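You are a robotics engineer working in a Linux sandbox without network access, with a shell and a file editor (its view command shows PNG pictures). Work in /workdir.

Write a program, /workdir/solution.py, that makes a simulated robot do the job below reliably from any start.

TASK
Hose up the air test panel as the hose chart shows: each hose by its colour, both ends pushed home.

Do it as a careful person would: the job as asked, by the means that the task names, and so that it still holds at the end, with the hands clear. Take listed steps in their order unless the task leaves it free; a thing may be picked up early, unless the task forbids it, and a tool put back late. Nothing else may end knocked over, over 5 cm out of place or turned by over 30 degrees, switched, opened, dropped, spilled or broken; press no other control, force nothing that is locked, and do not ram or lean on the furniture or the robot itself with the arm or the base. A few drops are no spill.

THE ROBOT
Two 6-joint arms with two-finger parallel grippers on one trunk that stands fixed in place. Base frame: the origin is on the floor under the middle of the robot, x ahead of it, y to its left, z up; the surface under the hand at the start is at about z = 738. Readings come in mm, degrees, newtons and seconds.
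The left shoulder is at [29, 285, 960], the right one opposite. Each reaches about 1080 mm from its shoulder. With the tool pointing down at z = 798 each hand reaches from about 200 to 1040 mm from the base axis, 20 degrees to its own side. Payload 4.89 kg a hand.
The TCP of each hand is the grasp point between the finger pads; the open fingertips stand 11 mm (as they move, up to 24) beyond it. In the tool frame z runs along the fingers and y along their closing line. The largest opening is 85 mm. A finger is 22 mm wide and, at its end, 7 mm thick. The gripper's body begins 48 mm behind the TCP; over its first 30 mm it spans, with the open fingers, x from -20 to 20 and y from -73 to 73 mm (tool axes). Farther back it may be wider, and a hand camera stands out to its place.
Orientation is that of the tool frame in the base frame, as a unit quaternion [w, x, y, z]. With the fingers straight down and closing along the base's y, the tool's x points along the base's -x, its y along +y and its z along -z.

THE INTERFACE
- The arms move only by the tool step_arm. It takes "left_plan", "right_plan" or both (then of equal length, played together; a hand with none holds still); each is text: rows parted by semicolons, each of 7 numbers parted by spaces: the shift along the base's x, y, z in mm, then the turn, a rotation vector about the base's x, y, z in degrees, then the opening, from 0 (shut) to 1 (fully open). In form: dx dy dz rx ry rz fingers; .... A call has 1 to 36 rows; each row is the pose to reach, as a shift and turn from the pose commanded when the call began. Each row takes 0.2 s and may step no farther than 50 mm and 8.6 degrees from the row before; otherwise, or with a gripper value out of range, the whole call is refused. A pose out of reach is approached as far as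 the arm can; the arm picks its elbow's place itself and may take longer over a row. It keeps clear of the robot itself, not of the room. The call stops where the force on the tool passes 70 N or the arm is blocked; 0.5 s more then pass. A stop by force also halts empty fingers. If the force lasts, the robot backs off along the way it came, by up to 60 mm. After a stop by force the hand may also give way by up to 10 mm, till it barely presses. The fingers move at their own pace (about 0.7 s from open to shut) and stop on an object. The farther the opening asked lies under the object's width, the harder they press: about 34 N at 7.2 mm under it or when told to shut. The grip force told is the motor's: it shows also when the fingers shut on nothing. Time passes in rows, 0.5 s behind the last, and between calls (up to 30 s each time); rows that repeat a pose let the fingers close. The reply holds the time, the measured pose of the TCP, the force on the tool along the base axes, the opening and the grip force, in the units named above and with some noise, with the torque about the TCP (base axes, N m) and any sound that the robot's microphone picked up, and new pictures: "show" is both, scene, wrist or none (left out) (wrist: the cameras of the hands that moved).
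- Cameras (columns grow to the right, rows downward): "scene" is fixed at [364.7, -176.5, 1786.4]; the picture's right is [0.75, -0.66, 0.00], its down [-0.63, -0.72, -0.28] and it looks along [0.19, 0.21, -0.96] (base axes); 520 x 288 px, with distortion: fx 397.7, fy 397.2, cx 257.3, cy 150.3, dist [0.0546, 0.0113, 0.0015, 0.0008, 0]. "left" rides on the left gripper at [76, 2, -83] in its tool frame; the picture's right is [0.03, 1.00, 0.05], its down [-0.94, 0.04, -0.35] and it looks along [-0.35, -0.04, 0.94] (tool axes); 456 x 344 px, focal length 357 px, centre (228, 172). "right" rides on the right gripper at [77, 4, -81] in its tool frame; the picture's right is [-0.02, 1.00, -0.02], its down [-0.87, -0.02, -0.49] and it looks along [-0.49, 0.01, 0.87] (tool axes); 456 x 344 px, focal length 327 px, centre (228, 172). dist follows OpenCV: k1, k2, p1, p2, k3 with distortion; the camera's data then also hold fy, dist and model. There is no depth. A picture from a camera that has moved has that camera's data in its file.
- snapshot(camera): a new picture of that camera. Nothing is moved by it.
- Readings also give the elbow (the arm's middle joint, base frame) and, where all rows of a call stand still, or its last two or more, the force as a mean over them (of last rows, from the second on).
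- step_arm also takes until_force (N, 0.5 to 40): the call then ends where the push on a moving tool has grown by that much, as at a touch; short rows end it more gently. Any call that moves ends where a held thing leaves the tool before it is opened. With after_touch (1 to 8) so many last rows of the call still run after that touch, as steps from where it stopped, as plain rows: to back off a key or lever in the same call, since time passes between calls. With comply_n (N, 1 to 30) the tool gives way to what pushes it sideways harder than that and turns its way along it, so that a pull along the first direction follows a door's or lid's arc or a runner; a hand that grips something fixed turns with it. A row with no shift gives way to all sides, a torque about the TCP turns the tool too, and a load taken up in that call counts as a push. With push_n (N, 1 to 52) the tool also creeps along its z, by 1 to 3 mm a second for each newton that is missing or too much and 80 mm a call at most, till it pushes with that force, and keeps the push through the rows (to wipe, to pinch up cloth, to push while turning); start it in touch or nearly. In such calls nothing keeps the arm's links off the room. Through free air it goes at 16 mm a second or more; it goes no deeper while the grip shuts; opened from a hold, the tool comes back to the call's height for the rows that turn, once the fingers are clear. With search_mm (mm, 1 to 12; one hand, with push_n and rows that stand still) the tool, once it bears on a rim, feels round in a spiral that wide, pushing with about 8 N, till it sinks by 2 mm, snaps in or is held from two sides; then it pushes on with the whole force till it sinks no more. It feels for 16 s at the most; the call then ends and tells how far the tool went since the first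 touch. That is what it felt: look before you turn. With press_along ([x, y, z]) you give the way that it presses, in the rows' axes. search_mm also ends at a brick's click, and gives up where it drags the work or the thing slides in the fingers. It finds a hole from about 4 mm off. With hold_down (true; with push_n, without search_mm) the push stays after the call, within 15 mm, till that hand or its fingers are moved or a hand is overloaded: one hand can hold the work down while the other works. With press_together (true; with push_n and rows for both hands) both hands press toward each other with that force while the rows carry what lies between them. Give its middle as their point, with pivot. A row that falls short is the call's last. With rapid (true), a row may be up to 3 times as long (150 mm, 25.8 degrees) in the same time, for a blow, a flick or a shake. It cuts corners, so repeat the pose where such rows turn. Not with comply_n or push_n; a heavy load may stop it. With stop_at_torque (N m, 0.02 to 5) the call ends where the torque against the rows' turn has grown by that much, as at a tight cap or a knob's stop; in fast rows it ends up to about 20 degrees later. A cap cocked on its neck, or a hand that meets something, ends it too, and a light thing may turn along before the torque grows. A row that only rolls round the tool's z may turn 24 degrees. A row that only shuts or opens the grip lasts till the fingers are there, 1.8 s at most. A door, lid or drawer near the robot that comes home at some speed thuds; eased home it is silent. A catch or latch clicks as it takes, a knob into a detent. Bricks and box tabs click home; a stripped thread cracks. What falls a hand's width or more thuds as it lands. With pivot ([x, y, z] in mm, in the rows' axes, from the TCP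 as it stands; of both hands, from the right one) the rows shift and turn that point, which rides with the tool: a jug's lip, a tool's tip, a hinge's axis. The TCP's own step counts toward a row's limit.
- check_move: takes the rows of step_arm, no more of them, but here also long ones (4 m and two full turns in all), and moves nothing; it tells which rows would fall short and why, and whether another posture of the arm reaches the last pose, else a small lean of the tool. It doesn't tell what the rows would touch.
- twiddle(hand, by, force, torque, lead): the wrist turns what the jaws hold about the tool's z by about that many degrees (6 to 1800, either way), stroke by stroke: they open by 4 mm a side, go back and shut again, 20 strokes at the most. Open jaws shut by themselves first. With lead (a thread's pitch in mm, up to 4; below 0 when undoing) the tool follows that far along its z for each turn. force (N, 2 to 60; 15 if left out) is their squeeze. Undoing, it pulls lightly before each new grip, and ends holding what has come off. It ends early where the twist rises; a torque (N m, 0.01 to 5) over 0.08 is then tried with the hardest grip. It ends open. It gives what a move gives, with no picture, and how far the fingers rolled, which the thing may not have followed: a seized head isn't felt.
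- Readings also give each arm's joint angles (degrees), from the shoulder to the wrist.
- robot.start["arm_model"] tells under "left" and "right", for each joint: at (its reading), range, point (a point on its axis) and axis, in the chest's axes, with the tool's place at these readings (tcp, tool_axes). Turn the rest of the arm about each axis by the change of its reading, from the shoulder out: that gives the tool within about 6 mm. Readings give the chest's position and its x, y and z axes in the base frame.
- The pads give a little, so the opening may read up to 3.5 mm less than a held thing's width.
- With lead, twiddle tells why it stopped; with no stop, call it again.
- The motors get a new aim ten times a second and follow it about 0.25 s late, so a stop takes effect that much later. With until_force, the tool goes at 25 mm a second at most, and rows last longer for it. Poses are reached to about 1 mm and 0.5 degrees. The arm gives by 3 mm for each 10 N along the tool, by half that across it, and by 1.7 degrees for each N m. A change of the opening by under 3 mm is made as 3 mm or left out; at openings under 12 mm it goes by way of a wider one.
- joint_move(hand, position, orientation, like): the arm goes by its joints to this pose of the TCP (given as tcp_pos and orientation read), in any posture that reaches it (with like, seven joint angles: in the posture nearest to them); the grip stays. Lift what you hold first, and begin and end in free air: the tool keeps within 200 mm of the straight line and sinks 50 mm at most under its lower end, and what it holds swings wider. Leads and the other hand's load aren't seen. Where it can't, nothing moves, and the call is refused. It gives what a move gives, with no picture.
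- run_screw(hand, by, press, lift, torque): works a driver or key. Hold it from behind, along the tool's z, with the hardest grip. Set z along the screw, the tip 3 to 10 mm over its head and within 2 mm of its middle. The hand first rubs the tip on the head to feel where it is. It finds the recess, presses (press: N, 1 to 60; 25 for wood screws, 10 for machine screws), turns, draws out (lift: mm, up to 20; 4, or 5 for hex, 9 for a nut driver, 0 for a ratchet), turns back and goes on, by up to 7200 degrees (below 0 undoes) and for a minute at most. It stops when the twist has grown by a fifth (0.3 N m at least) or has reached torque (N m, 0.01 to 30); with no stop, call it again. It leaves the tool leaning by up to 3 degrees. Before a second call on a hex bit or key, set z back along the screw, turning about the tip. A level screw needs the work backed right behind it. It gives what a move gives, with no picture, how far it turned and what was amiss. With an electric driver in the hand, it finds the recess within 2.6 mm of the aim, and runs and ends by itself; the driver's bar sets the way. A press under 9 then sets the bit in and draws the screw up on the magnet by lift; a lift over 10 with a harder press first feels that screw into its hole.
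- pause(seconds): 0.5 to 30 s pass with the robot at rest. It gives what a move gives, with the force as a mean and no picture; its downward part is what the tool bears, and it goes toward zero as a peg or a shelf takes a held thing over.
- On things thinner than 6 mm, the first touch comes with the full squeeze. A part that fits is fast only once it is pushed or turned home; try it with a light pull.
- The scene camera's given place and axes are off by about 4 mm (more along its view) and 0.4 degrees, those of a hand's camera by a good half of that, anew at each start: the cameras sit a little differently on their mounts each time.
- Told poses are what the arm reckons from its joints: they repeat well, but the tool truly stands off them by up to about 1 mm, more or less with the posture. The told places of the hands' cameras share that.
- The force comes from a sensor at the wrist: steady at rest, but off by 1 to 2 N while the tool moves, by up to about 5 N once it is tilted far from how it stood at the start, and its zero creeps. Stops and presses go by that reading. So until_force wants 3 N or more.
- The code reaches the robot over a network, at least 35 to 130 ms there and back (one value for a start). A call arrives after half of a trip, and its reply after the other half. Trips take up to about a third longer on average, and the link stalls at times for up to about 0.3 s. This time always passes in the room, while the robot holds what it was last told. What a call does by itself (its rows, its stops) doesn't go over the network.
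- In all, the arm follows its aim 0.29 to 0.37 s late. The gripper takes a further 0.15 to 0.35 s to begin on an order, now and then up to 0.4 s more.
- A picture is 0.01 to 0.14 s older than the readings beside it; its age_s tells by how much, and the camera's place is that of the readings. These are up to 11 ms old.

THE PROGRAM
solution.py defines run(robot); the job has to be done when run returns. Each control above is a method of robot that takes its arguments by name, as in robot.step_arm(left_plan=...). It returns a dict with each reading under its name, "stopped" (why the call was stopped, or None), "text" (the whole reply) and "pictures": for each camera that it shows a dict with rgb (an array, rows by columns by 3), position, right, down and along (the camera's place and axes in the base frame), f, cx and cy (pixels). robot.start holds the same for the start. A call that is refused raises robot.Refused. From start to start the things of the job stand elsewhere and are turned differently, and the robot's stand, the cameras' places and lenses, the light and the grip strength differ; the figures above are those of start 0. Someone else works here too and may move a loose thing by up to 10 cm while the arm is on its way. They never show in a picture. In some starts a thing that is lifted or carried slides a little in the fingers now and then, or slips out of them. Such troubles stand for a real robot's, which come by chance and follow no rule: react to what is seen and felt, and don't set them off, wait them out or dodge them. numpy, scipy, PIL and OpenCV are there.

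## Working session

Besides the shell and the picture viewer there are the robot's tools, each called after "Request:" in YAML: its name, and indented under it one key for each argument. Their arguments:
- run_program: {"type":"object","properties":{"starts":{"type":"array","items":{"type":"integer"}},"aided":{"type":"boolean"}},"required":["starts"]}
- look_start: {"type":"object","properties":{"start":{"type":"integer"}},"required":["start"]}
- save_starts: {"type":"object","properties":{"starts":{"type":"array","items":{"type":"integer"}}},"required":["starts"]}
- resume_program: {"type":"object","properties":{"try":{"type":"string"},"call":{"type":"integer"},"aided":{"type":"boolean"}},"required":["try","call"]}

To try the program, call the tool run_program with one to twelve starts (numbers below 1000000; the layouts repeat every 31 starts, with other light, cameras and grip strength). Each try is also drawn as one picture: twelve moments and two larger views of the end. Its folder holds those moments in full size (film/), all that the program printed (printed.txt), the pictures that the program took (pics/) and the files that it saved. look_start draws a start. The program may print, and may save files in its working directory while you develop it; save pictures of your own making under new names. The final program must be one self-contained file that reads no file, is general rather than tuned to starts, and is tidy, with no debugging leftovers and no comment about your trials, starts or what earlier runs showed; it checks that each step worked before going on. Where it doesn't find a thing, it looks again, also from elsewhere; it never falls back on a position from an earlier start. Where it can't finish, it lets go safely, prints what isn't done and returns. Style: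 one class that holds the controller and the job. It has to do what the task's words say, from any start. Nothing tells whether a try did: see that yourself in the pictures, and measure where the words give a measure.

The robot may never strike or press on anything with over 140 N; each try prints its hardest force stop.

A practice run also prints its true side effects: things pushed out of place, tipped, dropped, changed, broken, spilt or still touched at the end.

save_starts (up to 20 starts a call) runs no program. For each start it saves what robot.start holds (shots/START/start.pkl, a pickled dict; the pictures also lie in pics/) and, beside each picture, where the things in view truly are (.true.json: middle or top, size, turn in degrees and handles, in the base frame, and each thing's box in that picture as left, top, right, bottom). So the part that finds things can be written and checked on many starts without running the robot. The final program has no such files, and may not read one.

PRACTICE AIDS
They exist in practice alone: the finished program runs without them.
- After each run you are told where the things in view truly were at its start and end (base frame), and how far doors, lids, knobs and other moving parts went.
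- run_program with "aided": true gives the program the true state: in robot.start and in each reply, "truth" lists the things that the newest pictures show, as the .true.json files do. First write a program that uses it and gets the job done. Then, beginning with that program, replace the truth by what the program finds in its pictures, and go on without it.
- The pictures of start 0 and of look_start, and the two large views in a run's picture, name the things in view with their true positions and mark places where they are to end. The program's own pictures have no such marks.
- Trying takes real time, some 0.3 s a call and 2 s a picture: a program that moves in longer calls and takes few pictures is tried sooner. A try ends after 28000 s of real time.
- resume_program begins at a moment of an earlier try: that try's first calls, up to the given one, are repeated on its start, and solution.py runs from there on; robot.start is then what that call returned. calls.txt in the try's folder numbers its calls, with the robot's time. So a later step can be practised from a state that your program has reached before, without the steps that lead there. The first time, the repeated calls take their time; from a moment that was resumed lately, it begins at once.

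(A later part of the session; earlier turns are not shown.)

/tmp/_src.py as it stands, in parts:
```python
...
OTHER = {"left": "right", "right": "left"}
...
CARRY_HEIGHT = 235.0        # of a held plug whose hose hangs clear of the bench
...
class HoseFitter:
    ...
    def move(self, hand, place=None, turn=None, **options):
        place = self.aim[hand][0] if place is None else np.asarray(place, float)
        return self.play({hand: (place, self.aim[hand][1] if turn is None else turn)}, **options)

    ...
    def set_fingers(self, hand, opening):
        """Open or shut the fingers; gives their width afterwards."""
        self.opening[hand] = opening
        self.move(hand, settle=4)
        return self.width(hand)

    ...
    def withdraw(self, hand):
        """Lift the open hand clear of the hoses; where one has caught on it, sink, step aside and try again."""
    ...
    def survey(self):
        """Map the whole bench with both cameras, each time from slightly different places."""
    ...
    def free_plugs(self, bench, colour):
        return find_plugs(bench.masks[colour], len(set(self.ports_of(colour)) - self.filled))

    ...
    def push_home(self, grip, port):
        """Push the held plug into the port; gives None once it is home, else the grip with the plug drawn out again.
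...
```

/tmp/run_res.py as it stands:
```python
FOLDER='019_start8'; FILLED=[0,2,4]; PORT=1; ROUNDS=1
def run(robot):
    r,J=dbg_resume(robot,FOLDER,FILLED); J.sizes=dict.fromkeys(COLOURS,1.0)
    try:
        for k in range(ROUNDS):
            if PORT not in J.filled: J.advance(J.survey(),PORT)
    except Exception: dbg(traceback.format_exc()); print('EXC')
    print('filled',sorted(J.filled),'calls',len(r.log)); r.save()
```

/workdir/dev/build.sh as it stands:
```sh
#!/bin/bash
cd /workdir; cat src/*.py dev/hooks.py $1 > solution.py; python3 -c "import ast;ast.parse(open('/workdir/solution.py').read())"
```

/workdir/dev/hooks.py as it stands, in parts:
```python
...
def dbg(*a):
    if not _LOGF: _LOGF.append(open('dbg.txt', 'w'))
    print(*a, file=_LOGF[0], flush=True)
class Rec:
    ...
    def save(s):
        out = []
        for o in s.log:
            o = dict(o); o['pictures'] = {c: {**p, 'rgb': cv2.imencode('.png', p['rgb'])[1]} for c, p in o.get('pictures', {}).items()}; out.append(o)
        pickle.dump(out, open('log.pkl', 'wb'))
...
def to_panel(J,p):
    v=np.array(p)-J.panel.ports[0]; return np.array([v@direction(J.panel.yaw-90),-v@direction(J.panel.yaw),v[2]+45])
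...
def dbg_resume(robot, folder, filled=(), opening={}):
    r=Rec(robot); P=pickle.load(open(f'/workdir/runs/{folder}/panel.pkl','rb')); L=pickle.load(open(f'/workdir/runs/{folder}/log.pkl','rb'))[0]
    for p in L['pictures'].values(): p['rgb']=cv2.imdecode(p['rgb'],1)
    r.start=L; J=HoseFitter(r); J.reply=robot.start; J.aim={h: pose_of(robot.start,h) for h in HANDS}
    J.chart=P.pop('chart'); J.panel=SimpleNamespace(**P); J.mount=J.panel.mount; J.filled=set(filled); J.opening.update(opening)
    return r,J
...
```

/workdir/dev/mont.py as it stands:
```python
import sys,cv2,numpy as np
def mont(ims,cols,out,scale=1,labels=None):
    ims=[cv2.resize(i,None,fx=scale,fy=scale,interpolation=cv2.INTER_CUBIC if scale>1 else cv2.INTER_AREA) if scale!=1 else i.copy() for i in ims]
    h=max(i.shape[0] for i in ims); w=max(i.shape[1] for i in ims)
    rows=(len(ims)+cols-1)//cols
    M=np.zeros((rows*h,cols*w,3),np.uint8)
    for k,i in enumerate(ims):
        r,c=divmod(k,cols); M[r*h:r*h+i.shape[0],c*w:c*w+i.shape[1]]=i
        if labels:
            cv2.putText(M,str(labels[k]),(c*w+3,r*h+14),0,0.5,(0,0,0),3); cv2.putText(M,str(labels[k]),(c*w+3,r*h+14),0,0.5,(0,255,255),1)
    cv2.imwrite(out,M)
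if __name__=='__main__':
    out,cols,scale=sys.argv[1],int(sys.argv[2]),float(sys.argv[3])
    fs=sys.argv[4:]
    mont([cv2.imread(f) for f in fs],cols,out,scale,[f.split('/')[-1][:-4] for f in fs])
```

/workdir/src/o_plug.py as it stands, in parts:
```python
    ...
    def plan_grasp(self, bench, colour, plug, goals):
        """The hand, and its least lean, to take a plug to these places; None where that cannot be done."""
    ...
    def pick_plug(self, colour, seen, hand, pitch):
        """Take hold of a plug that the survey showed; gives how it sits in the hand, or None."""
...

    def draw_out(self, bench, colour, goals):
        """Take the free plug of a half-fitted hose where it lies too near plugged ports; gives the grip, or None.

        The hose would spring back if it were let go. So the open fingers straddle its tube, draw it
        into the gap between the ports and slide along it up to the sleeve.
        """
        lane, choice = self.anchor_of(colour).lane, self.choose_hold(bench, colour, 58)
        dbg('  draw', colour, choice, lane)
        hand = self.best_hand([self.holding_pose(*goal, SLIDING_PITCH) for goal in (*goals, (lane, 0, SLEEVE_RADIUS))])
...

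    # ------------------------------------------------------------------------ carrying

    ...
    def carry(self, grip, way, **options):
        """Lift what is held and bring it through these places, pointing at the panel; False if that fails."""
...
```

```bash
cd /workdir; cat src/d_colour* src/f_bench* src/g_plug*; ls dev runs
```

```text
# ---------------------------------------------------------------------------- seeing hoses and chart

HUES = {"red": (-25, 18), "yellow": (33, 68), "green": (100, 170), "blue": (190, 245)}
COLOURS = (*HUES, "black")


def balanced(rgb, valid):
    """The picture with its prevailing grey made neutral."""
    pixels = rgb[valid]
    tint = np.ptp(pixels, axis=1) / (pixels.max(axis=1) + 1)
    grey = np.median(pixels[tint <= max(0.3, np.percentile(tint, 20))], axis=0) + 1
    return (rgb * (grey.mean() / grey)).astype(np.float32)


def colour_masks(rgb, ground):
    """For each hose colour, where a balanced picture shows it; ground is the background's brightness."""
    hue, saturation, value = cv2.split(cv2.cvtColor(rgb, cv2.COLOR_RGB2HSV))
    vivid = (saturation > 0.4) & (saturation * value > 0.12 * ground)
    masks = {colour: vivid & ((hue - low) % 360 < high - low) for colour, (low, high) in HUES.items()}
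    masks["black"] = (value < 0.5 * ground) & (saturation * value < 0.1 * ground)
    return masks



def colour_strength(rgb, colour):
    """How strongly each pixel shows a colour; it falls most steeply at a hose's edge."""
    red, green, blue = cv2.split(20 * np.sqrt(rgb + 5))
    return {"red": red - green, "yellow": np.minimum(red, green) - blue, "green": green - np.maximum(red, blue),
            "blue": blue - (red + green) / 2, "black": -40 * np.log(rgb.max(axis=2) + 10)}[colour]


def disc(radius):
    return cv2.getStructuringElement(cv2.MORPH_ELLIPSE, (2 * radius + 1, 2 * radius + 1))


def distance_to(mask):
    return np.minimum(cv2.distanceTransform((~mask).astype(np.uint8), cv2.DIST_L2, 5), 1000)


def spots(mask):
    """The (s, d) of a bench map's marked pixels."""
    return np.argwhere(mask)[:, ::-1] + MAP_CORNER


def stitch(views, points):
    """One evenly lit picture of these points from the nearest views, and where any view saw them."""
    picture = np.full(points.shape, 128, np.float32)
    nearness = np.zeros(points.shape[:2])
    for view in views:
        pixels = project(view, points)
        seen = sample(view.free, pixels) > 0.999
        if seen.any():
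            rgb = balanced(sample(view.rgb, pixels), seen)
            near = seen / np.linalg.norm(points - view.origin, axis=-1)
            picture[near > nearness] = rgb[near > nearness] * 128 / np.median(rgb[seen])
            nearness = np.maximum(near, nearness)
    return picture, nearness > 0


def hose_masks(picture, seen):
    """Where each hose lies in a picture of the bench."""
    ground = cv2.medianBlur(picture.max(axis=2).clip(0, 255).astype(np.uint8), 61).astype(np.float32)
    picture = cv2.GaussianBlur(picture, (0, 0), 0.7)
    masks = colour_masks(picture, ground)
    for colour, mask in masks.items():
        strength = colour_strength(picture, colour) - colour_strength(cv2.merge([ground] * 3), colour)
        mask &= seen & (strength > 0.5 * cv2.dilate(strength * mask, disc(4)))
        mask = cv2.morphologyEx(mask.astype(np.uint8), cv2.MORPH_CLOSE, disc(2))
        _, pieces, stats, _ = cv2.connectedComponentsWithStats(mask)
        masks[colour] = (mask > 0) & (stats[pieces, cv2.CC_STAT_AREA] > 60)
    return masks


def turned(s, d, angle):
    """Offsets on the bench as ahead and to the left, for a heading turned by angle from facing the panel."""
    cos, sin = direction(angle)[:2]
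    return -s * sin - d * cos, -s * cos + d * sin


def heading(angle):
    """The (s, d) of a step along a heading."""
    return -direction(angle)[1::-1]


def turned_grid(angle, radius):
    return turned(*np.mgrid[-radius:radius + 1, -radius:radius + 1][::-1], angle)


def find_plugs(mask, count):
    """Up to count plugs in a hose's mask: the (s, d) of each sleeve's front, and its heading."""
    angles, scores = np.arange(-180, 180, 6), []
    padded = np.pad(mask, 12).astype(np.float32)
    left, top, width, height = cv2.boundingRect(cv2.dilate(padded.astype(np.uint8), disc(4)))
    if not width:
        return []
    for angle in angles:
        x, y = turned_grid(angle, 44)
        zones = ((1.0, -23, -1, -1, 5.5), (0.3, -40, -23, -1, 2), (-0.6, 1.5, 7, -1, 7), (-0.6, -23, 3, 8.5, 12),
                 (-0.3, -40, -32, 6, 10))
        kernel = 0
        for weight, rear, front, inner, outer in zones:
            zone = (rear < x) & (x < front) & (inner < abs(y)) & (abs(y) < outer)
            kernel = kernel + weight * zone / zone.sum()
        scores.append(cv2.filter2D(padded[top:top + height, left:left + width], -1, kernel,
                                   borderType=cv2.BORDER_CONSTANT))
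    scores = ndimage.gaussian_filter(np.array(scores), 0.7, mode="wrap")
    d, s = np.mgrid[top:top + height, left:left + width] - 12
    fronts = np.stack([s, d], -1) + MAP_CORNER
    middles = fronts - np.array([BARREL / 2 * heading(angle) for angle in angles])[:, None, None]
    plugs = []
    while len(plugs) < count and scores.max() > 0.88:
        best = np.unravel_index(scores.argmax(), scores.shape)
        plugs.append(SimpleNamespace(spot=fronts[best[1:]], angle=angles[best[0]], score=scores[best]))
        scores[np.linalg.norm(middles - middles[best], axis=-1) < 13] = 0
    mark_ends(plugs, mask)
    return plugs


def mark_ends(plugs, mask):
    """Give each plug its side: 1 at the left end of the hose's U, -1 at the right end."""
    thick = distance_to(mask) < 3
    looped = (ndimage.binary_fill_holes(thick) & ~thick).sum() > 800
    for plug, mate in zip(plugs, plugs[::-1]):
        body = spots(mask).mean(axis=0) - plug.spot
        line = heading(plug.angle) if looped or mate is plug else mate.spot - plug.spot
        plug.side = 1 if line[0] * body[1] > line[1] * body[0] else -1


def find_holds(mask, clutter):
    """Rows of (s, d, heading) where a hose runs fairly straight with room for a finger on each side."""
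    holds = []
    ridge = cv2.GaussianBlur(mask.astype(np.float32), (0, 0), 2.0)
    for angle in range(-90, 90, 10):
        x, y = turned_grid(angle, 26)
        line, flanks = (abs(x) < 8) & (abs(y) < 1), (abs(x) < 13) & (abs(y) > 6.5) & (abs(y) < 17)
        along = cv2.filter2D(ridge, -1, line / line.sum())
        beside = cv2.filter2D(clutter.astype(np.float32), -1, flanks * 1.0)
        holds.append((along, beside))
    along, beside = np.moveaxis(np.array(holds), 1, 0)
    best = along.argmax(axis=0)
    good = mask & (along.max(axis=0) > np.maximum(0.5, 0.93 * cv2.dilate(along.max(axis=0), disc(2))))
    good &= (np.take_along_axis(beside, best[None], 0)[0] < 4) & (distance_to(distance_to(~mask) > 5.3) > 24)
    good &= distance_to(clutter & ~mask) > 13
    return np.c_[spots(good), 10 * best[good] - 90]


def lies_on(upper, lower):
    """Whether one hose's mask cuts through the other's."""
    def pieces_touching(mask, other):
        _, pieces = cv2.connectedComponents(mask.astype(np.uint8))
        return len(np.unique(pieces[mask & (distance_to(other) < 4)]))

    return pieces_touching(lower, upper) > max(1, pieces_touching(upper, lower))


def sleeve_axes(yaw, rise):
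    """Columns: toward the tip, to the left of it, and upward."""
    return Rotation.from_euler("ZY", [yaw, -rise], degrees=True).as_matrix()


def sleeve_outline(eye):
    """Points on a sleeve's outline as seen from eye, and the outline's tangents, in the sleeve's axes."""
    def spoke(angle):
        return np.stack([0 * angle, np.cos(angle), np.sin(angle)], -1)

    ahead, facing, away = np.array([1.0, 0, 0]), np.arctan2(eye[2], eye[1]), np.hypot(eye[1], eye[2])
    taper = (SLEEVE_RADIUS - NECK_RADIUS) / (SLEEVE - BARREL)
    points, tangents = [], []
    for slope, stations in ((0, np.arange(2 - BARREL, -1.5, 1.5)), (taper, np.arange(1 - SLEEVE, -BARREL, 1.0))):
        spread = np.arccos(np.clip((SLEEVE_RADIUS + slope * (eye[0] + BARREL)) / away, -1, 1))
        for side in (1, -1):
            outward = spoke(facing + side * spread)
            points += [x * ahead + (SLEEVE_RADIUS + slope * (x + BARREL)) * outward for x in stations]
            tangents += [ahead + slope * outward] * len(stations)
    rim = facing + np.linspace(-1.0, 1.0, 13)
    return np.vstack([points, SLEEVE_RADIUS * spoke(rim)]), np.vstack([tangents, spoke(rim + np.pi / 2)])


def fit_plug(views, colour, front, yaw):
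    """Fit a sleeve that lies on the bench to its outline in the views; None if it is not there."""
    images = [cv2.GaussianBlur(colour_strength(balanced(view.rgb, view.free > 0), colour), (0, 0), 0.8)
              for view in views]

    def placed(x, points):
        return front + x[:3] + (1 + x[5] / 100) * points @ sleeve_axes(yaw + x[3], x[4]).T

    def misses(x):
        return np.concatenate([((project(view, placed(x, points)) - pixels) * normals).sum(axis=1) / zoom
                               for view, points, pixels, normals, zoom in edges])

    x = np.zeros(6)
    for reach in (5.0, 4.0, 2.5, 1.5, 1.2):
        edges = []
        for view, image in zip(views, images):
            eye = (view.origin - front - x[:3]) @ sleeve_axes(yaw + x[3], x[4])
            zoom = view.f / ((front - view.origin) @ view.axes[:, 2])
            points, tangents = sleeve_outline(eye)
            pixels = project(view, placed(x, points))
            normals = unit(project(view, placed(x, points + 0.1 * tangents)) - pixels)[:, ::-1] * [1, -1]
            normals *= np.sign(((pixels - pixels.mean(axis=0)) * normals).sum(axis=1))[:, None]
            ticks = np.arange(-reach * zoom, reach * zoom, 0.125)
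            lines = pixels[:, None] + ticks[:, None] * normals[:, None]
            fall = sample(image, lines - normals[:, None]) - sample(image, lines + normals[:, None])
            fall = ndimage.gaussian_filter1d(fall, 4, axis=1) * (sample(view.free, lines) > 0.99)
            clear = fall.max(axis=1) > 4
            found = pixels + ticks[fall.argmax(axis=1), None] * normals
            edges.append((view, points[clear], found[clear], normals[clear], zoom))
        x = least_squares(lambda x: np.r_[misses(x) / 0.3, x / [10, 10, 2.5, 20, 8, 5]], x,
                          loss="cauchy", f_scale=reach).x
    if (abs(misses(x)) < 0.7).sum() < 0.6 * len(points) * len(views):
        return None
    return SimpleNamespace(front=front + x[:3], yaw=yaw + x[3], rise=x[4], size=1 + x[5] / 100)


def sleeve_lead(view, colour, front, axes, radius):
    """How far the front of the sleeve between the fingers lies ahead of the given place."""
    stations, arc = np.arange(-14, 24, 0.25), np.linspace(-0.4, 0.4, 9)[:, None]
    top = np.stack(np.broadcast_arrays(stations, radius * np.sin(arc), radius * np.cos(arc)), -1)
    strength = sample(colour_strength(balanced(view.rgb, view.free > 0), colour), project(view, front + top @ axes.T))
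    return stations[ndimage.gaussian_filter1d(strength.mean(axis=0), 4, order=1).argmin()]
dev:
a.png
b.png
base.py
brief.sh
build.sh
c.png
crop.py
ed.py
ev.py
hooks.py
landing.py
maps.py
mont.py
pl.py
pushes.py
res.sh
run_collect.py
run_dev.py
run_exp1.py
run_exp2.py
run_park.py
run_res.py
s0.png
scenes.png
t1.py
t10.py
t11.py
t12.py
t13.py
t14.py
t15.py
t16.py
t17.py
t18.py
t19.py
t2.py
t20.py
t21.py
t22.py
t23.py
t3.py
t4.py
t5.py
t6.py
t7.py
t7b.py
t8.py
t9.py
util.py
wr.png

runs:
002_start1
003_start0
004_start0
005_start0
006_start0
006_start1
006_start10
006_start11
006_start2
006_start3
006_start4
006_start5
006_start6
006_start7
006_start8
006_start9
007_start0
008_start0
009_start1
009_start11
009_start2
009_start4
009_start6
009_start9
010_start0
010_start1
010_start2
010_start9
011_start0
011_start1
011_start11
011_start2
011_start4
011_start6
011_start7
011_start9
012_start4
012_start7
013_start0
013_start1
013_start11
013_start2
013_start3
013_start5
013_start6
013_start9
014_start0
015_start0
016_start10
016_start11
016_start4
016_start5
016_start6
016_start7
016_start8
016_start9
017_start6
018_start6
019_start0
019_start1
019_start11
019_start5
019_start6
019_start7
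019_start8
019_start9
020_start8
021_start8
022_start0
022_start1
022_start11
022_start5
022_start6
022_start7
022_start8
022_start9
```

```bash
cd /workdir; cat src_018/p_hose* src_018/r_job*; grep -n "def plug_in" -A28 src_018/q_push*; cat dev/ev.py; cat dev/run_res.py
```

```text
    # ------------------------------------------------------------------------ making way

    def ports_of(self, colour):
        return [port for port, wanted in enumerate(self.chart) if wanted == colour]

    def anchor_of(self, colour):
        """The s of a port that holds this hose and the side of its other port (1 is right); None if it is loose."""
        for port, side in zip(self.ports_of(colour), (1, -1)):
            if port in self.filled:
                return SimpleNamespace(s=self.panel.spacing[port], side=side)
        return None

    def loose_hoses(self):
        return [colour for colour in COLOURS if not self.anchor_of(colour)]

    def lying_on(self, bench, colour):
        return [other for other in self.loose_hoses()
                if other != colour and lies_on(bench.masks[other], bench.masks[colour])]

    def in_the_way(self, bench, colour):
        """The loose hoses that lie on this one or in front of its ports."""
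        left, right = self.panel.spacing[self.ports_of(colour)]
        found = self.lying_on(bench, colour)
        for other in self.loose_hoses():
            s, d = spots(bench.masks[other]).T
            if other != colour and ((left - 40 < s) & (s < max(right + 30, left + 200)) & (d < FITTED_DEPTH)).sum() > 60:
                found.append(other)
        return [other for other in dict.fromkeys(found) if self.moves[other] < 6]

    def parking_place(self, bench, grip):
        """The clearest (s, d) in the hand's reach for the held end of a hose, near the hose's ports."""
        room = distance_to(bench.clutter & ~bench.masks[grip.colour])
        wanted = self.panel.spacing[self.ports_of(grip.colour)].mean()
        options = []
        for middle in range(10, int(self.panel.spacing[-1]) - 30, 10):
            for d in (PARKING_ROW - 20, PARKING_ROW, PARKING_ROW + 20):
                s, (column, row) = middle - 45 * grip.side, (np.array([middle, d]) - MAP_CORNER).astype(int)
                crowd = np.maximum(25 - room[row - 15:row + 170, column - 55:column + 55], 0).mean()
                spare = self.spare_reach(grip.hand, self.at(s, d, 30), attitude(self.panel.yaw, grip.pitch))
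                options.append((600 * crowd + 1000 * max(0, 40 - spare) + abs(middle - wanted) + abs(d - PARKING_ROW), s, d))
        dbg('  place', np.array(min(options)))
        return min(options)[1:]

    def park(self, bench, wanted):
        """Lay out the uppermost of the wanted hoses, or one that lies on them."""
        heap = list(wanted)
        for colour in heap:
            heap += [other for other in self.lying_on(bench, colour) if other not in heap]
        colour = min(heap, key=lambda colour: 2.5 * bool(self.lying_on(bench, colour)) + self.moves[colour])
        plugs = find_plugs(bench.masks[colour]) if colour in self.loose_hoses() and self.moves[colour] % 3 < 2 else []
        dbg(' park', wanted, heap, colour)
        for plug in sorted(plugs, key=lambda plug: abs(plug.angle))[::-1 if self.moves[colour] % 3 else 1]:
            plan = self.plan_grasp(bench, colour, plug, [(plug.spot[0], PARKING_ROW, CARRY_HEIGHT)])
            if plan:
                grip = self.pick_plug(colour, plug, *plan)
                break
        else:
            grip = self.pick_tube(bench, colour)
        self.moves[colour] += 1
        if grip:
            self.put_aside(bench, grip)

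    # ------------------------------------------------------------------------ the whole job

    def advance(self, bench, port):
        """Do the next thing toward getting this port its plug."""
        colour, s = self.chart[port], self.panel.spacing[port]
        dbg('round', colour, port, 'call', len(self.robot.log) - 1, 't', self.reply['clock'])
        dbg_limit(self)
        blocking, loose = self.in_the_way(bench, colour), colour in self.loose_hoses()
        goals = [(s, -18, PORT_HEIGHT), (s + 95, 55, CARRY_HEIGHT) if loose else (s, 50, 75)]
        for plug in [] if blocking else find_plugs(bench.masks[colour]):
            plan = (plug.side == 1 or not loose) and self.plan_grasp(bench, colour, plug, goals)
            if plan:
                self.tries[port] += 1
                if self.tries[port] % 3 == 0:
                    break
                grip = self.pick_plug(colour, plug, *plan)
                return grip and self.plug_in(bench, grip, port)
        return self.park(bench, blocking or [colour])

    def hose_up(self):
        """Fit the hoses from left to right, until a look shows each port with its plug."""
        order = [port for colour in dict.fromkeys(self.chart) for port in self.ports_of(colour)]
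        rounds = Counter()
        while True:
            bench = self.survey()
            port = next((port for port in order if port not in self.filled and rounds[port] < 16), None)
            if port is None:
                return
            rounds[port] += 1
            self.advance(bench, port)

    def work(self):
        if not self.find_panel():
            print("Not done: the panel's ports were not found.")
        elif not self.read_chart():
            print("Not done: the hose chart could not be read.")
        else:
            dbg_panel(self)
            self.hose_up()
        self.play({hand: self.rest_pose(hand) for hand in HANDS})
78:    def plug_in(self, bench, grip, port):
79-        """Bring the held plug to its port and push it home; a hanging mate is set down to the right of it."""
80-        s = self.panel.spacing[port]
81-        if self.anchor_of(grip.colour):
82-            way = ((s, 50, 75),)
83-        else:
84-            way = ((s + 95, 55, CARRY_HEIGHT), (s + 95, 55, LANDING_HEIGHT), (s + 50, 55, 110), (s, 40, 75))
85-        held = grip
86-        if self.carry(grip, [*way, (s, 30, PORT_HEIGHT)]):
87-            dbg_hand(self, grip)
88-            held = self.push_home(grip, port)
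89-        dbg('  plugged', port, not held, self.force(grip.hand))
90-        if held:
91-            self.put_aside(bench, held)
92-        else:
93-            self.filled.add(port)
94-            self.let_go(grip.hand)
# terse story of each run
import re,sys,glob
for a in sys.argv[1:]:
  for f in sorted(glob.glob(f'/workdir/runs/{a}/dbg.txt' if '_' in a else f'/workdir/runs/{a}_start*/dbg.txt')):
    o=[];mp=0;n=0
    for l in open(f):
        w=l.split()
        if l.startswith('     ['): n+=1; continue
        if not w: continue
        if w[0]=='map': mp=w[1]
        elif w[0]=='round': o.append(f'|{mp}')
        elif w[0]=='park': o.append('P'+w[-1][:3])
        elif w[0]=='plug' and w[-1]=='None': o.append('nofit')
        elif w[0]=='draw': o.append('D')
        elif w[0]=='slide': o[-1]+='.'
        elif w[0]=='tube': o.append('T' if w[-1]!='None' else 'T-none')
        elif w[0]=='touch' and (w[-1]=='False' or float(w[2])>4): o.append('touch'+w[2])
        elif w[0]=='plugged': o.append(w[1]+('+' if w[2]=='True' else 'FAIL')+(f'({n})' if n>15 else '')); n=0
        elif w[0] in('LOST','bad','EMPTY?','hose','Traceback','BLOCKED'): o.append(' '.join(w[:3])[:14])
    print(f.split('/')[-2],' '.join(o))
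def run(robot):
    r,J=dbg_resume(robot,FOLDER,FILLED); J.sizes=dict.fromkeys(COLOURS,1.0)
    try:
        for k in range(ROUNDS):
            if PORT not in J.filled: J.advance(J.survey(),PORT)
    except Exception: dbg(traceback.format_exc()); print('EXC')
    print('filled',sorted(J.filled),'calls',len(r.log)); r.save()
```

```bash
cd /workdir; for s in 8 9 11; do echo == $s; grep -n "^round\|plugged" runs/016_start$s/dbg.txt | cut -c1-70 | head -24; done; python3 dev/ev.py 016; cat dev/t9.py | head -40; cat dev/crop.py
```

```text
== 8
3:round blue 0 call 24 t 60.6
12:round blue 0 call 44 t 110.3
30:  plugged 0 True [ 1.  -1.6 -0.5]
32:round blue 2 call 79 t 174.5
50:  plugged 2 True [ 1.   2.6 -0.5]
52:round yellow 1 call 111 t 233.0
61:round yellow 1 call 131 t 281.4
70:round yellow 1 call 151 t 329.3
88:  plugged 1 True [-0.6  0.5  0. ]
90:round yellow 4 call 186 t 396.4
108:  plugged 4 True [-0.6  1.   0.4]
110:round red 3 call 218 t 455.8
128:  plugged 3 True [ 2.3  2.8 -0.2]
130:round red 6 call 253 t 523.8
137:round red 6 call 270 t 566.8
155:  plugged 6 True [-1.3  1.6  0.4]
157:round green 5 call 302 t 625.8
164:  plugged 5 False [ 0.   1.  -0.2]
168:round green 5 call 319 t 662.6
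194:  plugged 5 False [1.  1.3 0.4]
198:round green 5 call 370 t 760.2
206:round green 5 call 388 t 805.3
214:round green 5 call 406 t 849.0
232:  plugged 5 True [1.7 0.2 0. ]
== 9
3:round blue 0 call 28 t 73.4
12:round blue 0 call 48 t 121.9
21:round blue 0 call 68 t 171.3
28:  plugged 0 False [0.6 0.  0.9]
32:round blue 0 call 85 t 207.7
57:  plugged 0 False [0.7 0.7 0.5]
60:round blue 0 call 139 t 314.0
69:round blue 0 call 159 t 359.9
76:  plugged 0 False [0.  0.6 0.6]
80:round blue 0 call 176 t 397.5
99:  plugged 0 True [ 0.  -0.4  0.2]
101:round blue 2 call 212 t 467.0
119:  plugged 2 True [-0.3  0.4  0.2]
121:round yellow 1 call 244 t 525.9
129:round yellow 1 call 262 t 573.2
139:round yellow 1 call 278 t 609.0
148:round yellow 1 call 298 t 658.1
166:  plugged 1 True [ 2.6 -1.5 -0.3]
168:round yellow 4 call 333 t 726.2
187:  plugged 4 True [-0.3  0.7 -0.2]
189:round red 3 call 366 t 788.9
194:round red 3 call 377 t 816.5
199:round red 3 call 388 t 844.3
209:round red 3 call 404 t 879.5
== 11
3:round blue 0 call 24 t 61.5
12:round blue 0 call 44 t 111.9
32:  plugged 0 True [-0.1  1.   1.2]
34:round blue 2 call 81 t 179.8
53:  plugged 2 True [ 3.4 -0.8  0.1]
55:round yellow 1 call 114 t 239.2
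61:round yellow 1 call 125 t 266.1
67:round yellow 1 call 136 t 293.1
75:round yellow 1 call 154 t 337.8
84:round yellow 1 call 174 t 385.6
103:  plugged 1 True [ 4.2 -1.5 -0.7]
105:round yellow 4 call 210 t 454.2
112:round yellow 4 call 227 t 496.4
119:round yellow 4 call 244 t 538.5
126:round yellow 4 call 261 t 580.6
133:round yellow 4 call 278 t 624.8
140:round yellow 4 call 295 t 666.6
147:round yellow 4 call 312 t 709.1
154:round yellow 4 call 329 t 750.9
161:round yellow 4 call 346 t 792.6
168:round yellow 4 call 363 t 834.6
016_start10 |0 Pbla |1 Pblu |2 Pgre |3 0+ |4 2+ |5 1+ |6 4+ |7 Pred T |9 3+(29) |10 6+ |11 5+ |12 8+ |13 7+ |14 9+
016_start11 |0 Pgre |1 0+ |2 2+ |3 Pyel touch8.6 |4 Pyel touch9.0 |5 Pyel T |7 Pbla |8 1+ |9 Pyel T |11 Pyel T |13 Pyel T |15 Pyel T |17 Pyel T |19 Pyel T |21 Pyel T |23 Pyel T |25 Pyel T |27 Traceback (mos
016_start4 |0 Pgre |1 0+ |2 2+ |3 1+(25) |4 4+ |5 Pbla |6 3+(26) |7 6+ |8 5+ |9 8+ |10 7+ |11 9+
016_start5 |0 Pgre |1 Pblu T |3 0+ |4 2FAIL(30) |5 Pblu T |7 Pblu T |9 Pblu T |11 Pblu T |13 Pblu T |15 Pblu T |17 Pblu T |19 Pblu T |21 Traceback (mos
016_start6 |0 Pgre |1 0+ |2 2+ |3 Pyel T |5 1+ |6 Pyel T |8 Pyel T LOST 4.5 stopp |10 Pyel T |12 Pyel T |14 Pyel T LOST 4.5 stopp EMPTY? 2 [np.f |16 Pblu T hose not there |18 Pblu T |20 Pblu T |22 Pblu T |24 Pred T |26 Pbla |27 Pblu T |29 Traceback (mos
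016_start7 |0 Pgre |1 0+ |2 2+ |3 Pred |4 Pbla |5 1+ |6 4+ |7 3+ |8 Pred T |10 6+ |11 5+ |12 8+ |13 7+ |14 Pbla T |16 Pbla T |18 Pbla T |20 Pbla T |22 Pbla T |24 Pbla T |26 Pbla T |28 Pbla T |30 Pbla T |32 Traceback (mos
016_start8 |0 Pgre |1 0+ |2 2+ |3 Pyel |4 Pbla |5 1+ |6 4+ |7 3+ |8 Pred T |10 6+ |11 LOST 0.0 stopp 5FAIL LOST 0.0 None |12 5FAIL(19) LOST 0.0 None |13 Pgre T |15 Pgre T |17 5+ |18 Pgre T |20 Pgre T |22 Pgre T |24 Pgre T |26 Pgre T |28 Pgre T |30 Pgre T |32 Pgre T |34 Pgre T |36 Traceback (mos
016_start9 |0 Pgre |1 Pbla |2 LOST 0.0 stopp 0FAIL LOST 0.0 None |3 0FAIL(18) |4 Pblu |5 LOST 0.0 stopp 0FAIL LOST 0.0 None |6 0+ |7 2+ |8 Pred T |10 Pyel LOST 0.0 stopp |11 Pyel |12 1+ |13 4+ |14 touch5.9 |15 touch5.3 |16 Pred LOST 0.0 stopp |17 3+ |18 Pred T LOST 5.7 stopp |20 Pred T LOST 3.0 stopp |22 Pred T LOST 5.3 stopp |24 Pred T |26 6+ |27 5+ |28 8+ |29 7+ |30 Traceback (mos
import sys,re; sys.path.insert(0,'/workdir/dev')
from util import *
from types import SimpleNamespace as NS
S=src(); S.dbg=S.dbg_map=lambda *a:None
def job(run):
    L=loadlog(run); P=pickle.load(open(f'/workdir/runs/{run}/panel.pkl','rb'))
    J=S.HoseFitter(NS(start=L[0])); J.chart=P.pop('chart'); J.panel=NS(**P); J.mount=J.panel.mount
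    t=open(f'/workdir/runs/{run}/dbg.txt').read(); R=[]
    for m in re.finditer(r'round (\w+) (\d+) call (\d+)',t):
        R.append((int(m.group(3)),{int(p) for p in re.findall(r'plugged (\d) True',t[:m.start()])}))
    return J,L,R
def views(J,L,calls): return [S.remounted(S.make_view(L[c],h),J.mount[h]) for c in calls for h in L[c]['pictures'] if h!='scene']
if __name__=='__main__':
  for st in (0,1,2,3,5,6,9,11):
    J,L,R=job(f'013_start{st}'); on=[];off=[];blind=0
    for c,f in R:
        V=views(J,L,[c])
        for k,s in enumerate(J.panel.spacing):
            d,x=np.mgrid[6:22,-3:4]; sh=[]
            for v in V:
                px=S.project(v,J.at(s+x,d,45))
                if S.sample(v.free,px).min()>0.99:
                    rgb=S.balanced(v.rgb,v.free>0); sh.append(S.colour_masks(S.sample(rgb,px),np.median(rgb[v.free>0]))[J.chart[k]].mean())
            if not sh: blind+=1
            else: (on if k in f else off).append((round(max(sh),2),k))
    print(st,'on',sorted(on)[:4],'off',sorted(off)[-3:],'blind',blind,'eye',[round(J.eye[h][1]) for h in S.HANDS],[round(v.f) for v in V])
# crop.py run cols  start:x0:n,n,n ...
import sys,os; sys.path.insert(0,'/workdir/dev')
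from mont import *
ims=[];lab=[]; W=int(os.environ.get('W',210)); H=int(os.environ.get('H',220))
for a in sys.argv[3:]:
    st,x,ns=a.split(':'); x=int(x)
    for n in ns.split(','): ims.append(cv2.imread(f'/workdir/runs/{sys.argv[1]}_start{st}/map{int(n):03d}.jpg')[:H,x:x+W]); lab.append(f'{st}:{n}')
mont(ims,int(sys.argv[2]),'/workdir/dev/a.png',float(os.environ.get('Z',0.9)),lab)
```

```bash
cd /workdir; cp -r src src_022; python3 - <<'E'
import re
p='src/o_plug.py'; t=open(p).read()
a=t.index('    def draw_out('); b=t.index('    # ------------------------------------------------------------------------ carrying')
open(p,'w').write(t[:a]+t[b:])
E
cat > dev/run_exp3.py <<'E'
def mate(J,colour,tag,hand):
    out=[]
    for cam in ('scene',OTHER[hand],hand):
        ts=[t for t in J.robot.snapshot(camera=cam).get('truth',[]) if t['name']==colour+' hose plug']
        out=[(to_panel(J,t['centre']).round().astype(int).tolist(), round((t['yaw']+90-J.panel.yaw+180)%360-180), t['tilt']-90) for t in ts]
        if len(out)==2: break
    dbg('  MATE',tag,cam,round(J.reply['clock']),sorted(out))
def run(robot):
    colour,port,folder,filled={849:('green',5,'016_start8',[0,1,2,3,4,6]),879:('red',3,'016_start9',[0,1,2,4])}[min((849,879),key=lambda t:abs(t-robot.start['clock']))]
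    r,J=dbg_resume(robot,folder,filled)
    try:
        bench=J.survey(); s=J.panel.spacing[port]
        goals=[(s,-18,45),(s+95,55,CARRY_HEIGHT)]
        plug,=[p for p in J.free_plugs(bench,colour) if p.side==1]
        grip=J.pick_plug(colour,plug,*J.plan_grasp(bench,colour,plug,goals)); h=grip.hand
        for w in ((s+95,55,235),(s+95,55,150),(s+50,55,110),(s,40,75),(s,30,45)):
            J.carry(grip,[w]); J.move(h,settle=3); mate(J,colour,w[1:],h)
        J.robot.pause(seconds=10); mate(J,colour,'wait',h)
        dbg(J.push_home(grip,port)); mate(J,colour,'home',h)
        J.set_fingers(h,25); mate(J,colour,'open',h)
        J.withdraw(h); mate(J,colour,'up',h)
        J.robot.pause(seconds=20); mate(J,colour,'wait',h)
    except Exception: dbg(traceback.format_exc()); print('EXC')
    r.save()
E
dev/build.sh dev/run_exp3.py
```

```text
(no output)
```

Request:
resume_program:
  try: "016_start8"
  call: 406
  aided: true

```text
start 8: the program ran to its end; ended at 965 s after 55 calls; force stops 0; side effects: none; picture: runs/023_start8/film.png
truly, at the start (base frame, mm): green air hose middle [581.0, 379.0, 752.0]; green hose plug middle [663.0, 317.0, 755.0], turned -151.0 degrees; green hose plug middle [613.0, 289.0, 755.0], turned -128.0 degrees; blue air hose middle [569.0, 127.0, 752.0]; blue hose plug middle [650.0, 190.0, 755.0], turned -71.0 degrees; blue hose plug middle [670.0, 128.0, 755.0], turned -71.0 degrees; black air hose middle [535.0, -16.0, 752.0]; black hose plug middle [600.0, 48.0, 755.0], turned -50.0 degrees; black hose plug middle [636.0, 10.0, 755.0], turned -46.0 degrees; yellow air hose middle [547.0, -69.0, 756.0]; yellow hose plug middle [657.0, -82.0, 756.0], turned -101.0 degrees; yellow hose plug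 middle [589.0, -165.0, 755.0], turned -137.0 degrees; red air hose middle [586.0, -279.0, 752.0]; red hose plug middle [647.0, -196.0, 755.0], turned -56.0 degrees; red hose plug middle [684.0, -252.0, 755.0], turned -55.0 degrees; black regulator bonnet middle [605.0, -403.0, 785.0], turned -56.0 degrees
truly, at the end (base frame, mm): green air hose middle [610.0, -46.0, 775.0]; green hose plug middle [710.0, -9.0, 793.0], turned -89.0 degrees; green hose plug middle [701.0, -74.0, 756.0], turned -77.0 degrees; blue air hose middle [612.0, 245.0, 783.0]; blue hose plug middle [705.0, 306.0, 793.0], turned -88.0 degrees; blue hose plug middle [707.0, 186.0, 793.0], turned -90.0 degrees; black air hose middle [341.0, -232.0, 752.0]; black hose plug middle [429.0, -188.0, 756.0], turned -69.0 degrees; black hose plug middle [440.0, -282.0, 755.0], turned -87.0 degrees; yellow air hose middle [621.0, 160.0, 785.0]; yellow hose plug middle [706.0, 256.0, 793.0], turned -88.0 degrees; yellow hose plug middle [709.0, 66.0, 793.0], turned -90.0 degrees; red air hose middle [623.0, 35.0, 787.0]; red hose plug middle [708.0, 131.0, 793.0], turned -88.0 degrees; red hose plug middle [711.0, -58.0, 793.0], turned -91.0 degrees; hose chart middle [913.0, 14.0, 872.0], turned -89.0 degrees
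```

Request:
resume_program:
  try: "016_start9"
  call: 404
  aided: true

```text
start 9: the program ran to its end; ended at 996 s after 55 calls; force stops 0; side effects: none; picture: runs/024_start9/film.png
truly, at the start (base frame, mm): green air hose middle [626.0, 262.0, 738.0]; green hose plug middle [735.0, 242.0, 741.0], turned -91.0 degrees; green hose plug middle [649.0, 163.0, 741.0], turned -147.0 degrees; blue air hose middle [693.0, 50.0, 738.0]; blue hose plug middle [717.0, 146.0, 741.0], turned -31.0 degrees; blue hose plug middle [750.0, 128.0, 741.0], turned -14.0 degrees; black air hose middle [725.0, 30.0, 748.0]; black hose plug middle [800.0, 111.0, 742.0], turned -55.0 degrees; black hose plug middle [828.0, -5.0, 742.0], turned -91.0 degrees; yellow air hose middle [694.0, -210.0, 741.0]; yellow hose plug middle [718.0, -117.0, 741.0], turned -33.0 degrees; yellow hose plug middle [753.0, -130.0, 741.0], turned -21.0 degrees; red air hose middle [705.0, -234.0, 751.0]; red hose plug middle [788.0, -226.0, 742.0], turned 115.0 degrees; red hose plug middle [801.0, -249.0, 742.0], turned 66.0 degrees; black regulator bonnet middle [724.0, -429.0, 771.0], turned -50.0 degrees
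truly, at the end (base frame, mm): green air hose middle [458.0, -64.0, 738.0]; green hose plug middle [568.0, -78.0, 741.0], turned -87.0 degrees; green hose plug middle [478.0, -167.0, 741.0], turned -150.0 degrees; blue air hose middle [729.0, 231.0, 768.0]; blue hose plug middle [819.0, 294.0, 778.0], turned -86.0 degrees; blue hose plug middle [826.0, 175.0, 778.0], turned -86.0 degrees; black air hose middle [476.0, -280.0, 744.0]; black hose plug middle [541.0, -196.0, 743.0], turned -52.0 degrees; black hose plug middle [582.0, -291.0, 742.0], turned -80.0 degrees; yellow air hose middle [743.0, 144.0, 771.0]; yellow hose plug middle [834.0, 55.0, 779.0], turned -87.0 degrees; red air hose middle [723.0, 87.0, 764.0]; red hose plug middle [804.0, 43.0, 742.0], turned 83.0 degrees; red hose plug middle [830.0, 120.0, 778.0], turned 93.0 degrees; hose chart middle [1042.0, -77.0, 875.0], turned -86.0 degrees; thrust bearing middle [700.0, -515.0, 738.0], turned -95.0 degrees
```

```bash
cd /workdir; grep -h "MATE\|truth\|  plug\|Error" runs/023_start8/dbg.txt runs/024_start9/dbg.txt
```

```text
  plug green right 15 [361 274] -6 1 [ 0.83  0.28 -0.25 -5.38 -0.53  0.99]
   truth [([359, 282, 8], -5, 0), ([392, 282, 8], 25, 0)] tcp [367. 275. 127.]
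  MATE (55, 235) scene 887 [([410, 64, 235], 0, 2), ([459, 122, 66], -27, -51)]
  MATE (55, 150) scene 892 [([410, 64, 150], 0, 2), ([457, 106, 17], -7, -40)]
  MATE (55, 110) scene 896 [([365, 64, 110], 0, 2), ([436, 85, 12], -4, -21)]
  MATE (40, 75) scene 900 [([314, 49, 75], 0, 2), ([398, 63, 9], -1, -11)]
  MATE (30, 45) scene 904 [([314, 39, 45], 0, 2), ([391, 49, 8], 6, 0)]
  MATE wait scene 904 [([314, 39, 45], 0, 2), ([391, 49, 8], 6, 0)]
  MATE home scene 936 [([315, 10, 45], 0, 2), ([380, 20, 8], 12, -1)]
  MATE open scene 938 [([315, 10, 45], 0, 2), ([380, 20, 8], 12, -1)]
  MATE up scene 944 [([315, 10, 45], 0, 2), ([380, 20, 8], 12, -1)]
  MATE wait scene 944 [([315, 10, 45], 0, 2), ([380, 20, 8], 12, -1)]
  plug red left 15 [207 258] 18 1 [-0.21 -0.47  0.73 18.37  1.48  0.97]
   truth [([247, 269, 9], -146, 4), ([211, 265, 9], -163, 3)] tcp [209. 253. 128.]
  MATE (55, 235) scene 918 [([270, 63, 236], -180, 1), ([311, 130, 89], 154, -51)]
  MATE (55, 150) scene 922 [([270, 63, 151], 179, 1), ([310, 128, 19], 161, -48)]
  MATE (55, 110) scene 926 [([225, 63, 111], 179, 1), ([295, 110, 15], 158, -30)]
  MATE (40, 75) scene 931 [([176, 48, 76], 179, 2), ([262, 87, 10], 158, -15)]
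  MATE (30, 45) scene 935 [([175, 38, 46], 179, 2), ([258, 72, 8], 165, -2)]
  MATE wait scene 935 [([175, 38, 46], 179, 2), ([258, 72, 8], 165, -2)]
  MATE home scene 966 [([175, 10, 45], 179, 2), ([250, 41, 9], 169, -3)]
  MATE open scene 968 [([175, 10, 45], 179, 2), ([250, 41, 9], 169, -3)]
  MATE up scene 975 [([175, 10, 45], 179, 2), ([250, 41, 9], 169, -3)]
  MATE wait scene 975 [([175, 10, 45], 179, 2), ([250, 41, 9], 169, -3)]
```

```bash
cd /workdir; cat > dev/t24.py <<'E'
import re,glob,numpy as np,ast
SP=[0,50,120,175,240,315,365,415,490,595]
rows=[]
for f in sorted(glob.glob('/workdir/runs/01[369]_start*/dbg.txt')+glob.glob('/workdir/runs/022_start*/dbg.txt')):
    run=f.split('/')[-2]; cur=None; last={}; first={}; done={}; 
    for l in open(f):
        w=l.split()
        if not w: continue
        if w[0]=='plug' and len(w)>3: cur=w[1]
        if w[0]=='truth':
            T=ast.literal_eval(l[l.index('['):l.index(' tcp')])
            if len(T)==2:
                sp=np.hypot(*(np.array(T[0][0])-T[1][0])[:2]); first.setdefault(cur,sp)
                if cur in done and done[cur] is not None:
                    m=min(T,key=lambda t:t[0][2]); rows.append((int(run.split('start')[1]),cur,run[:3],round(first[cur]),round(last.get(cur,-1)),m[0][0]-SP[done[cur]],m[0][1],(m[1]+90)%180-90)); done[cur]=None
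                last[cur]=sp
        if w[0]=='plugged' and w[2]=='True' and cur not in done: done[cur]=int(w[1])
        if w[0] in('tube','draw') and done.get(w[1]) is not None: rows.append((int(run.split('start')[1]),w[1],run[:3],round(first.get(w[1],-1)),round(last.get(w[1],-1)),'hid',0,0)); done[w[1]]=None
import itertools
rows.sort(key=lambda r:r[:3])
for k,g in itertools.groupby(rows,key=lambda r:r[:2]): print(k,' | '.join(f'{r[2]}: {r[4]}->{r[5]}'+(f' d{r[6]} a{r[7]}' if r[6] else '') for r in g))
E
python3 dev/t24.py
```

```text
(0, 'black') 013: 96->148 d101 a-57 | 019: 97->hid | 022: 97->hid
(0, 'blue') 013: 60->135 d102 a-58 | 019: 59->-108 d54 a33 | 022: 60->-109 d54 a33
(0, 'green') 013: 73->130 d51 a-27 | 019: 69->-78 d24 a-8 | 022: 71->-78 d25 a-7
(0, 'red') 013: 60->135 d102 a-58 | 019: 60->hid | 022: 60->hid
(0, 'yellow') 013: 42->131 d85 a-64 | 019: 43->-94 d78 a44 | 022: 43->hid
(1, 'black') 013: 120->142 d109 a-60 | 019: 113->-118 d85 a46
(1, 'blue') 013: 112->142 d123 a-66 | 019: 64->-114 d79 a42 | 022: 64->-119 d69 a40
(1, 'green') 013: 109->142 d114 a-62 | 019: 68->-119 d97 a51 | 022: 106->hid
(1, 'red') 013: 29->150 d121 a-66 | 019: 29->-118 d76 a42 | 022: 30->hid
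(1, 'yellow') 013: 112->144 d113 a-62 | 019: 114->hid | 022: 111->hid
(2, 'black') 013: 101->137 d122 a-66
(2, 'blue') 013: 89->94 d127 a-75
(2, 'green') 013: 93->138 d111 a-61
(2, 'red') 013: 60->137 d116 a-63
(2, 'yellow') 013: 60->140 d111 a-62
(3, 'black') 013: 114->132 d142 a-71
(3, 'blue') 013: 107->146 d129 a-68
(3, 'green') 013: 134->151 d117 a-63
(3, 'red') 013: 65->135 d122 a-66
(3, 'yellow') 013: 60->141 d121 a-65
(4, 'black') 016: 100->139 d116 a-64
(4, 'blue') 016: 80->139 d113 a-64
(4, 'green') 016: 95->138 d111 a-59
(4, 'red') 016: 84->139 d108 a-61
(4, 'yellow') 016: 89->156 d87 a-59
(5, 'black') 019: 91->hid
(5, 'blue') 016: 51->105 d41 a-27 | 019: 55->-93 d30 a20 | 022: 54->-93 d31 a20
(5, 'green') 019: 91->-92 d32 a21 | 022: 89->hid
(5, 'red') 019: 93->hid | 022: 79->hid
(5, 'yellow') 019: 91->hid | 022: 92->hid
(6, 'black') 019: 105->hid | 022: 107->hid
(6, 'blue') 013: 144->132 d64 a-78 | 016: 144->133 d63 a-78 | 019: 144->-76 d134 a79 | 022: 144->-76 d134 a79
(6, 'green') 019: 96->-102 d35 a25 | 022: 96->hid
(6, 'red') 019: 39->-95 d29 a20 | 022: 31->hid
(6, 'yellow') 016: 47->hid | 019: 52->hid | 022: 55->hid
(7, 'black') 016: 94->hid | 019: 94->hid | 022: 93->hid
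(7, 'blue') 016: 61->117 d51 a-35 | 019: 61->-99 d33 a23 | 022: 60->-99 d32 a22
(7, 'green') 016: 85->110 d41 a-23 | 019: 85->-81 d20 a5 | 022: 85->-82 d20 a5
(7, 'red') 016: 94->hid | 019: 93->hid | 022: 93->hid
(7, 'yellow') 016: 84->125 d67 a-45 | 019: 84->hid | 022: 84->hid
(8, 'black') 019: 90->hid | 022: 82->hid
(8, 'blue') 016: 65->115 d48 a-33 | 019: 65->-100 d33 a22 | 022: 65->-101 d33 a22
(8, 'green') 016: 33->hid | 019: 62->-56 d20 a-21 | 022: 55->-55 d20 a-21
(8, 'red') 016: 67->hid | 019: 67->hid | 022: 68->hid
(8, 'yellow') 016: 109->115 d91 a-54 | 019: 108->hid | 022: 109->hid
(9, 'black') 022: 105->hid
(9, 'blue') 013: 38->116 d53 a-28 | 016: 86->118 d54 a-29 | 019: 38->-99 d23 a16 | 022: 38->-97 d20 a14
(9, 'green') 016: 126->93 d144 a-81 | 019: 127->-140 d94 a88 | 022: 126->hid
(9, 'red') 016: 36->hid | 019: 36->-57 d20 a2 | 022: 35->-55 d19 a3
(9, 'yellow') 019: 45->-104 d40 a27 | 022: 43->hid
(10, 'black') 016: 91->133 d89 a-51
(10, 'blue') 016: 93->134 d86 a-50
(10, 'green') 016: 97->136 d98 a-56
(10, 'red') 016: 43->135 d88 a-51
(10, 'yellow') 016: 38->140 d103 a-58
(11, 'black') 019: 94->hid | 022: 94->hid
(11, 'blue') 013: 60->115 d48 a-33 | 016: 60->115 d48 a-33 | 019: 60->-99 d34 a23 | 022: 60->-99 d34 a23
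(11, 'green') 019: 94->-102 d37 a25 | 022: 95->hid
(11, 'red') 019: 54->hid | 022: 54->hid
(11, 'yellow') 013: 69->151 d151 a-6 | 016: 37->hid | 019: 69->hid | 022: 69->hid
```

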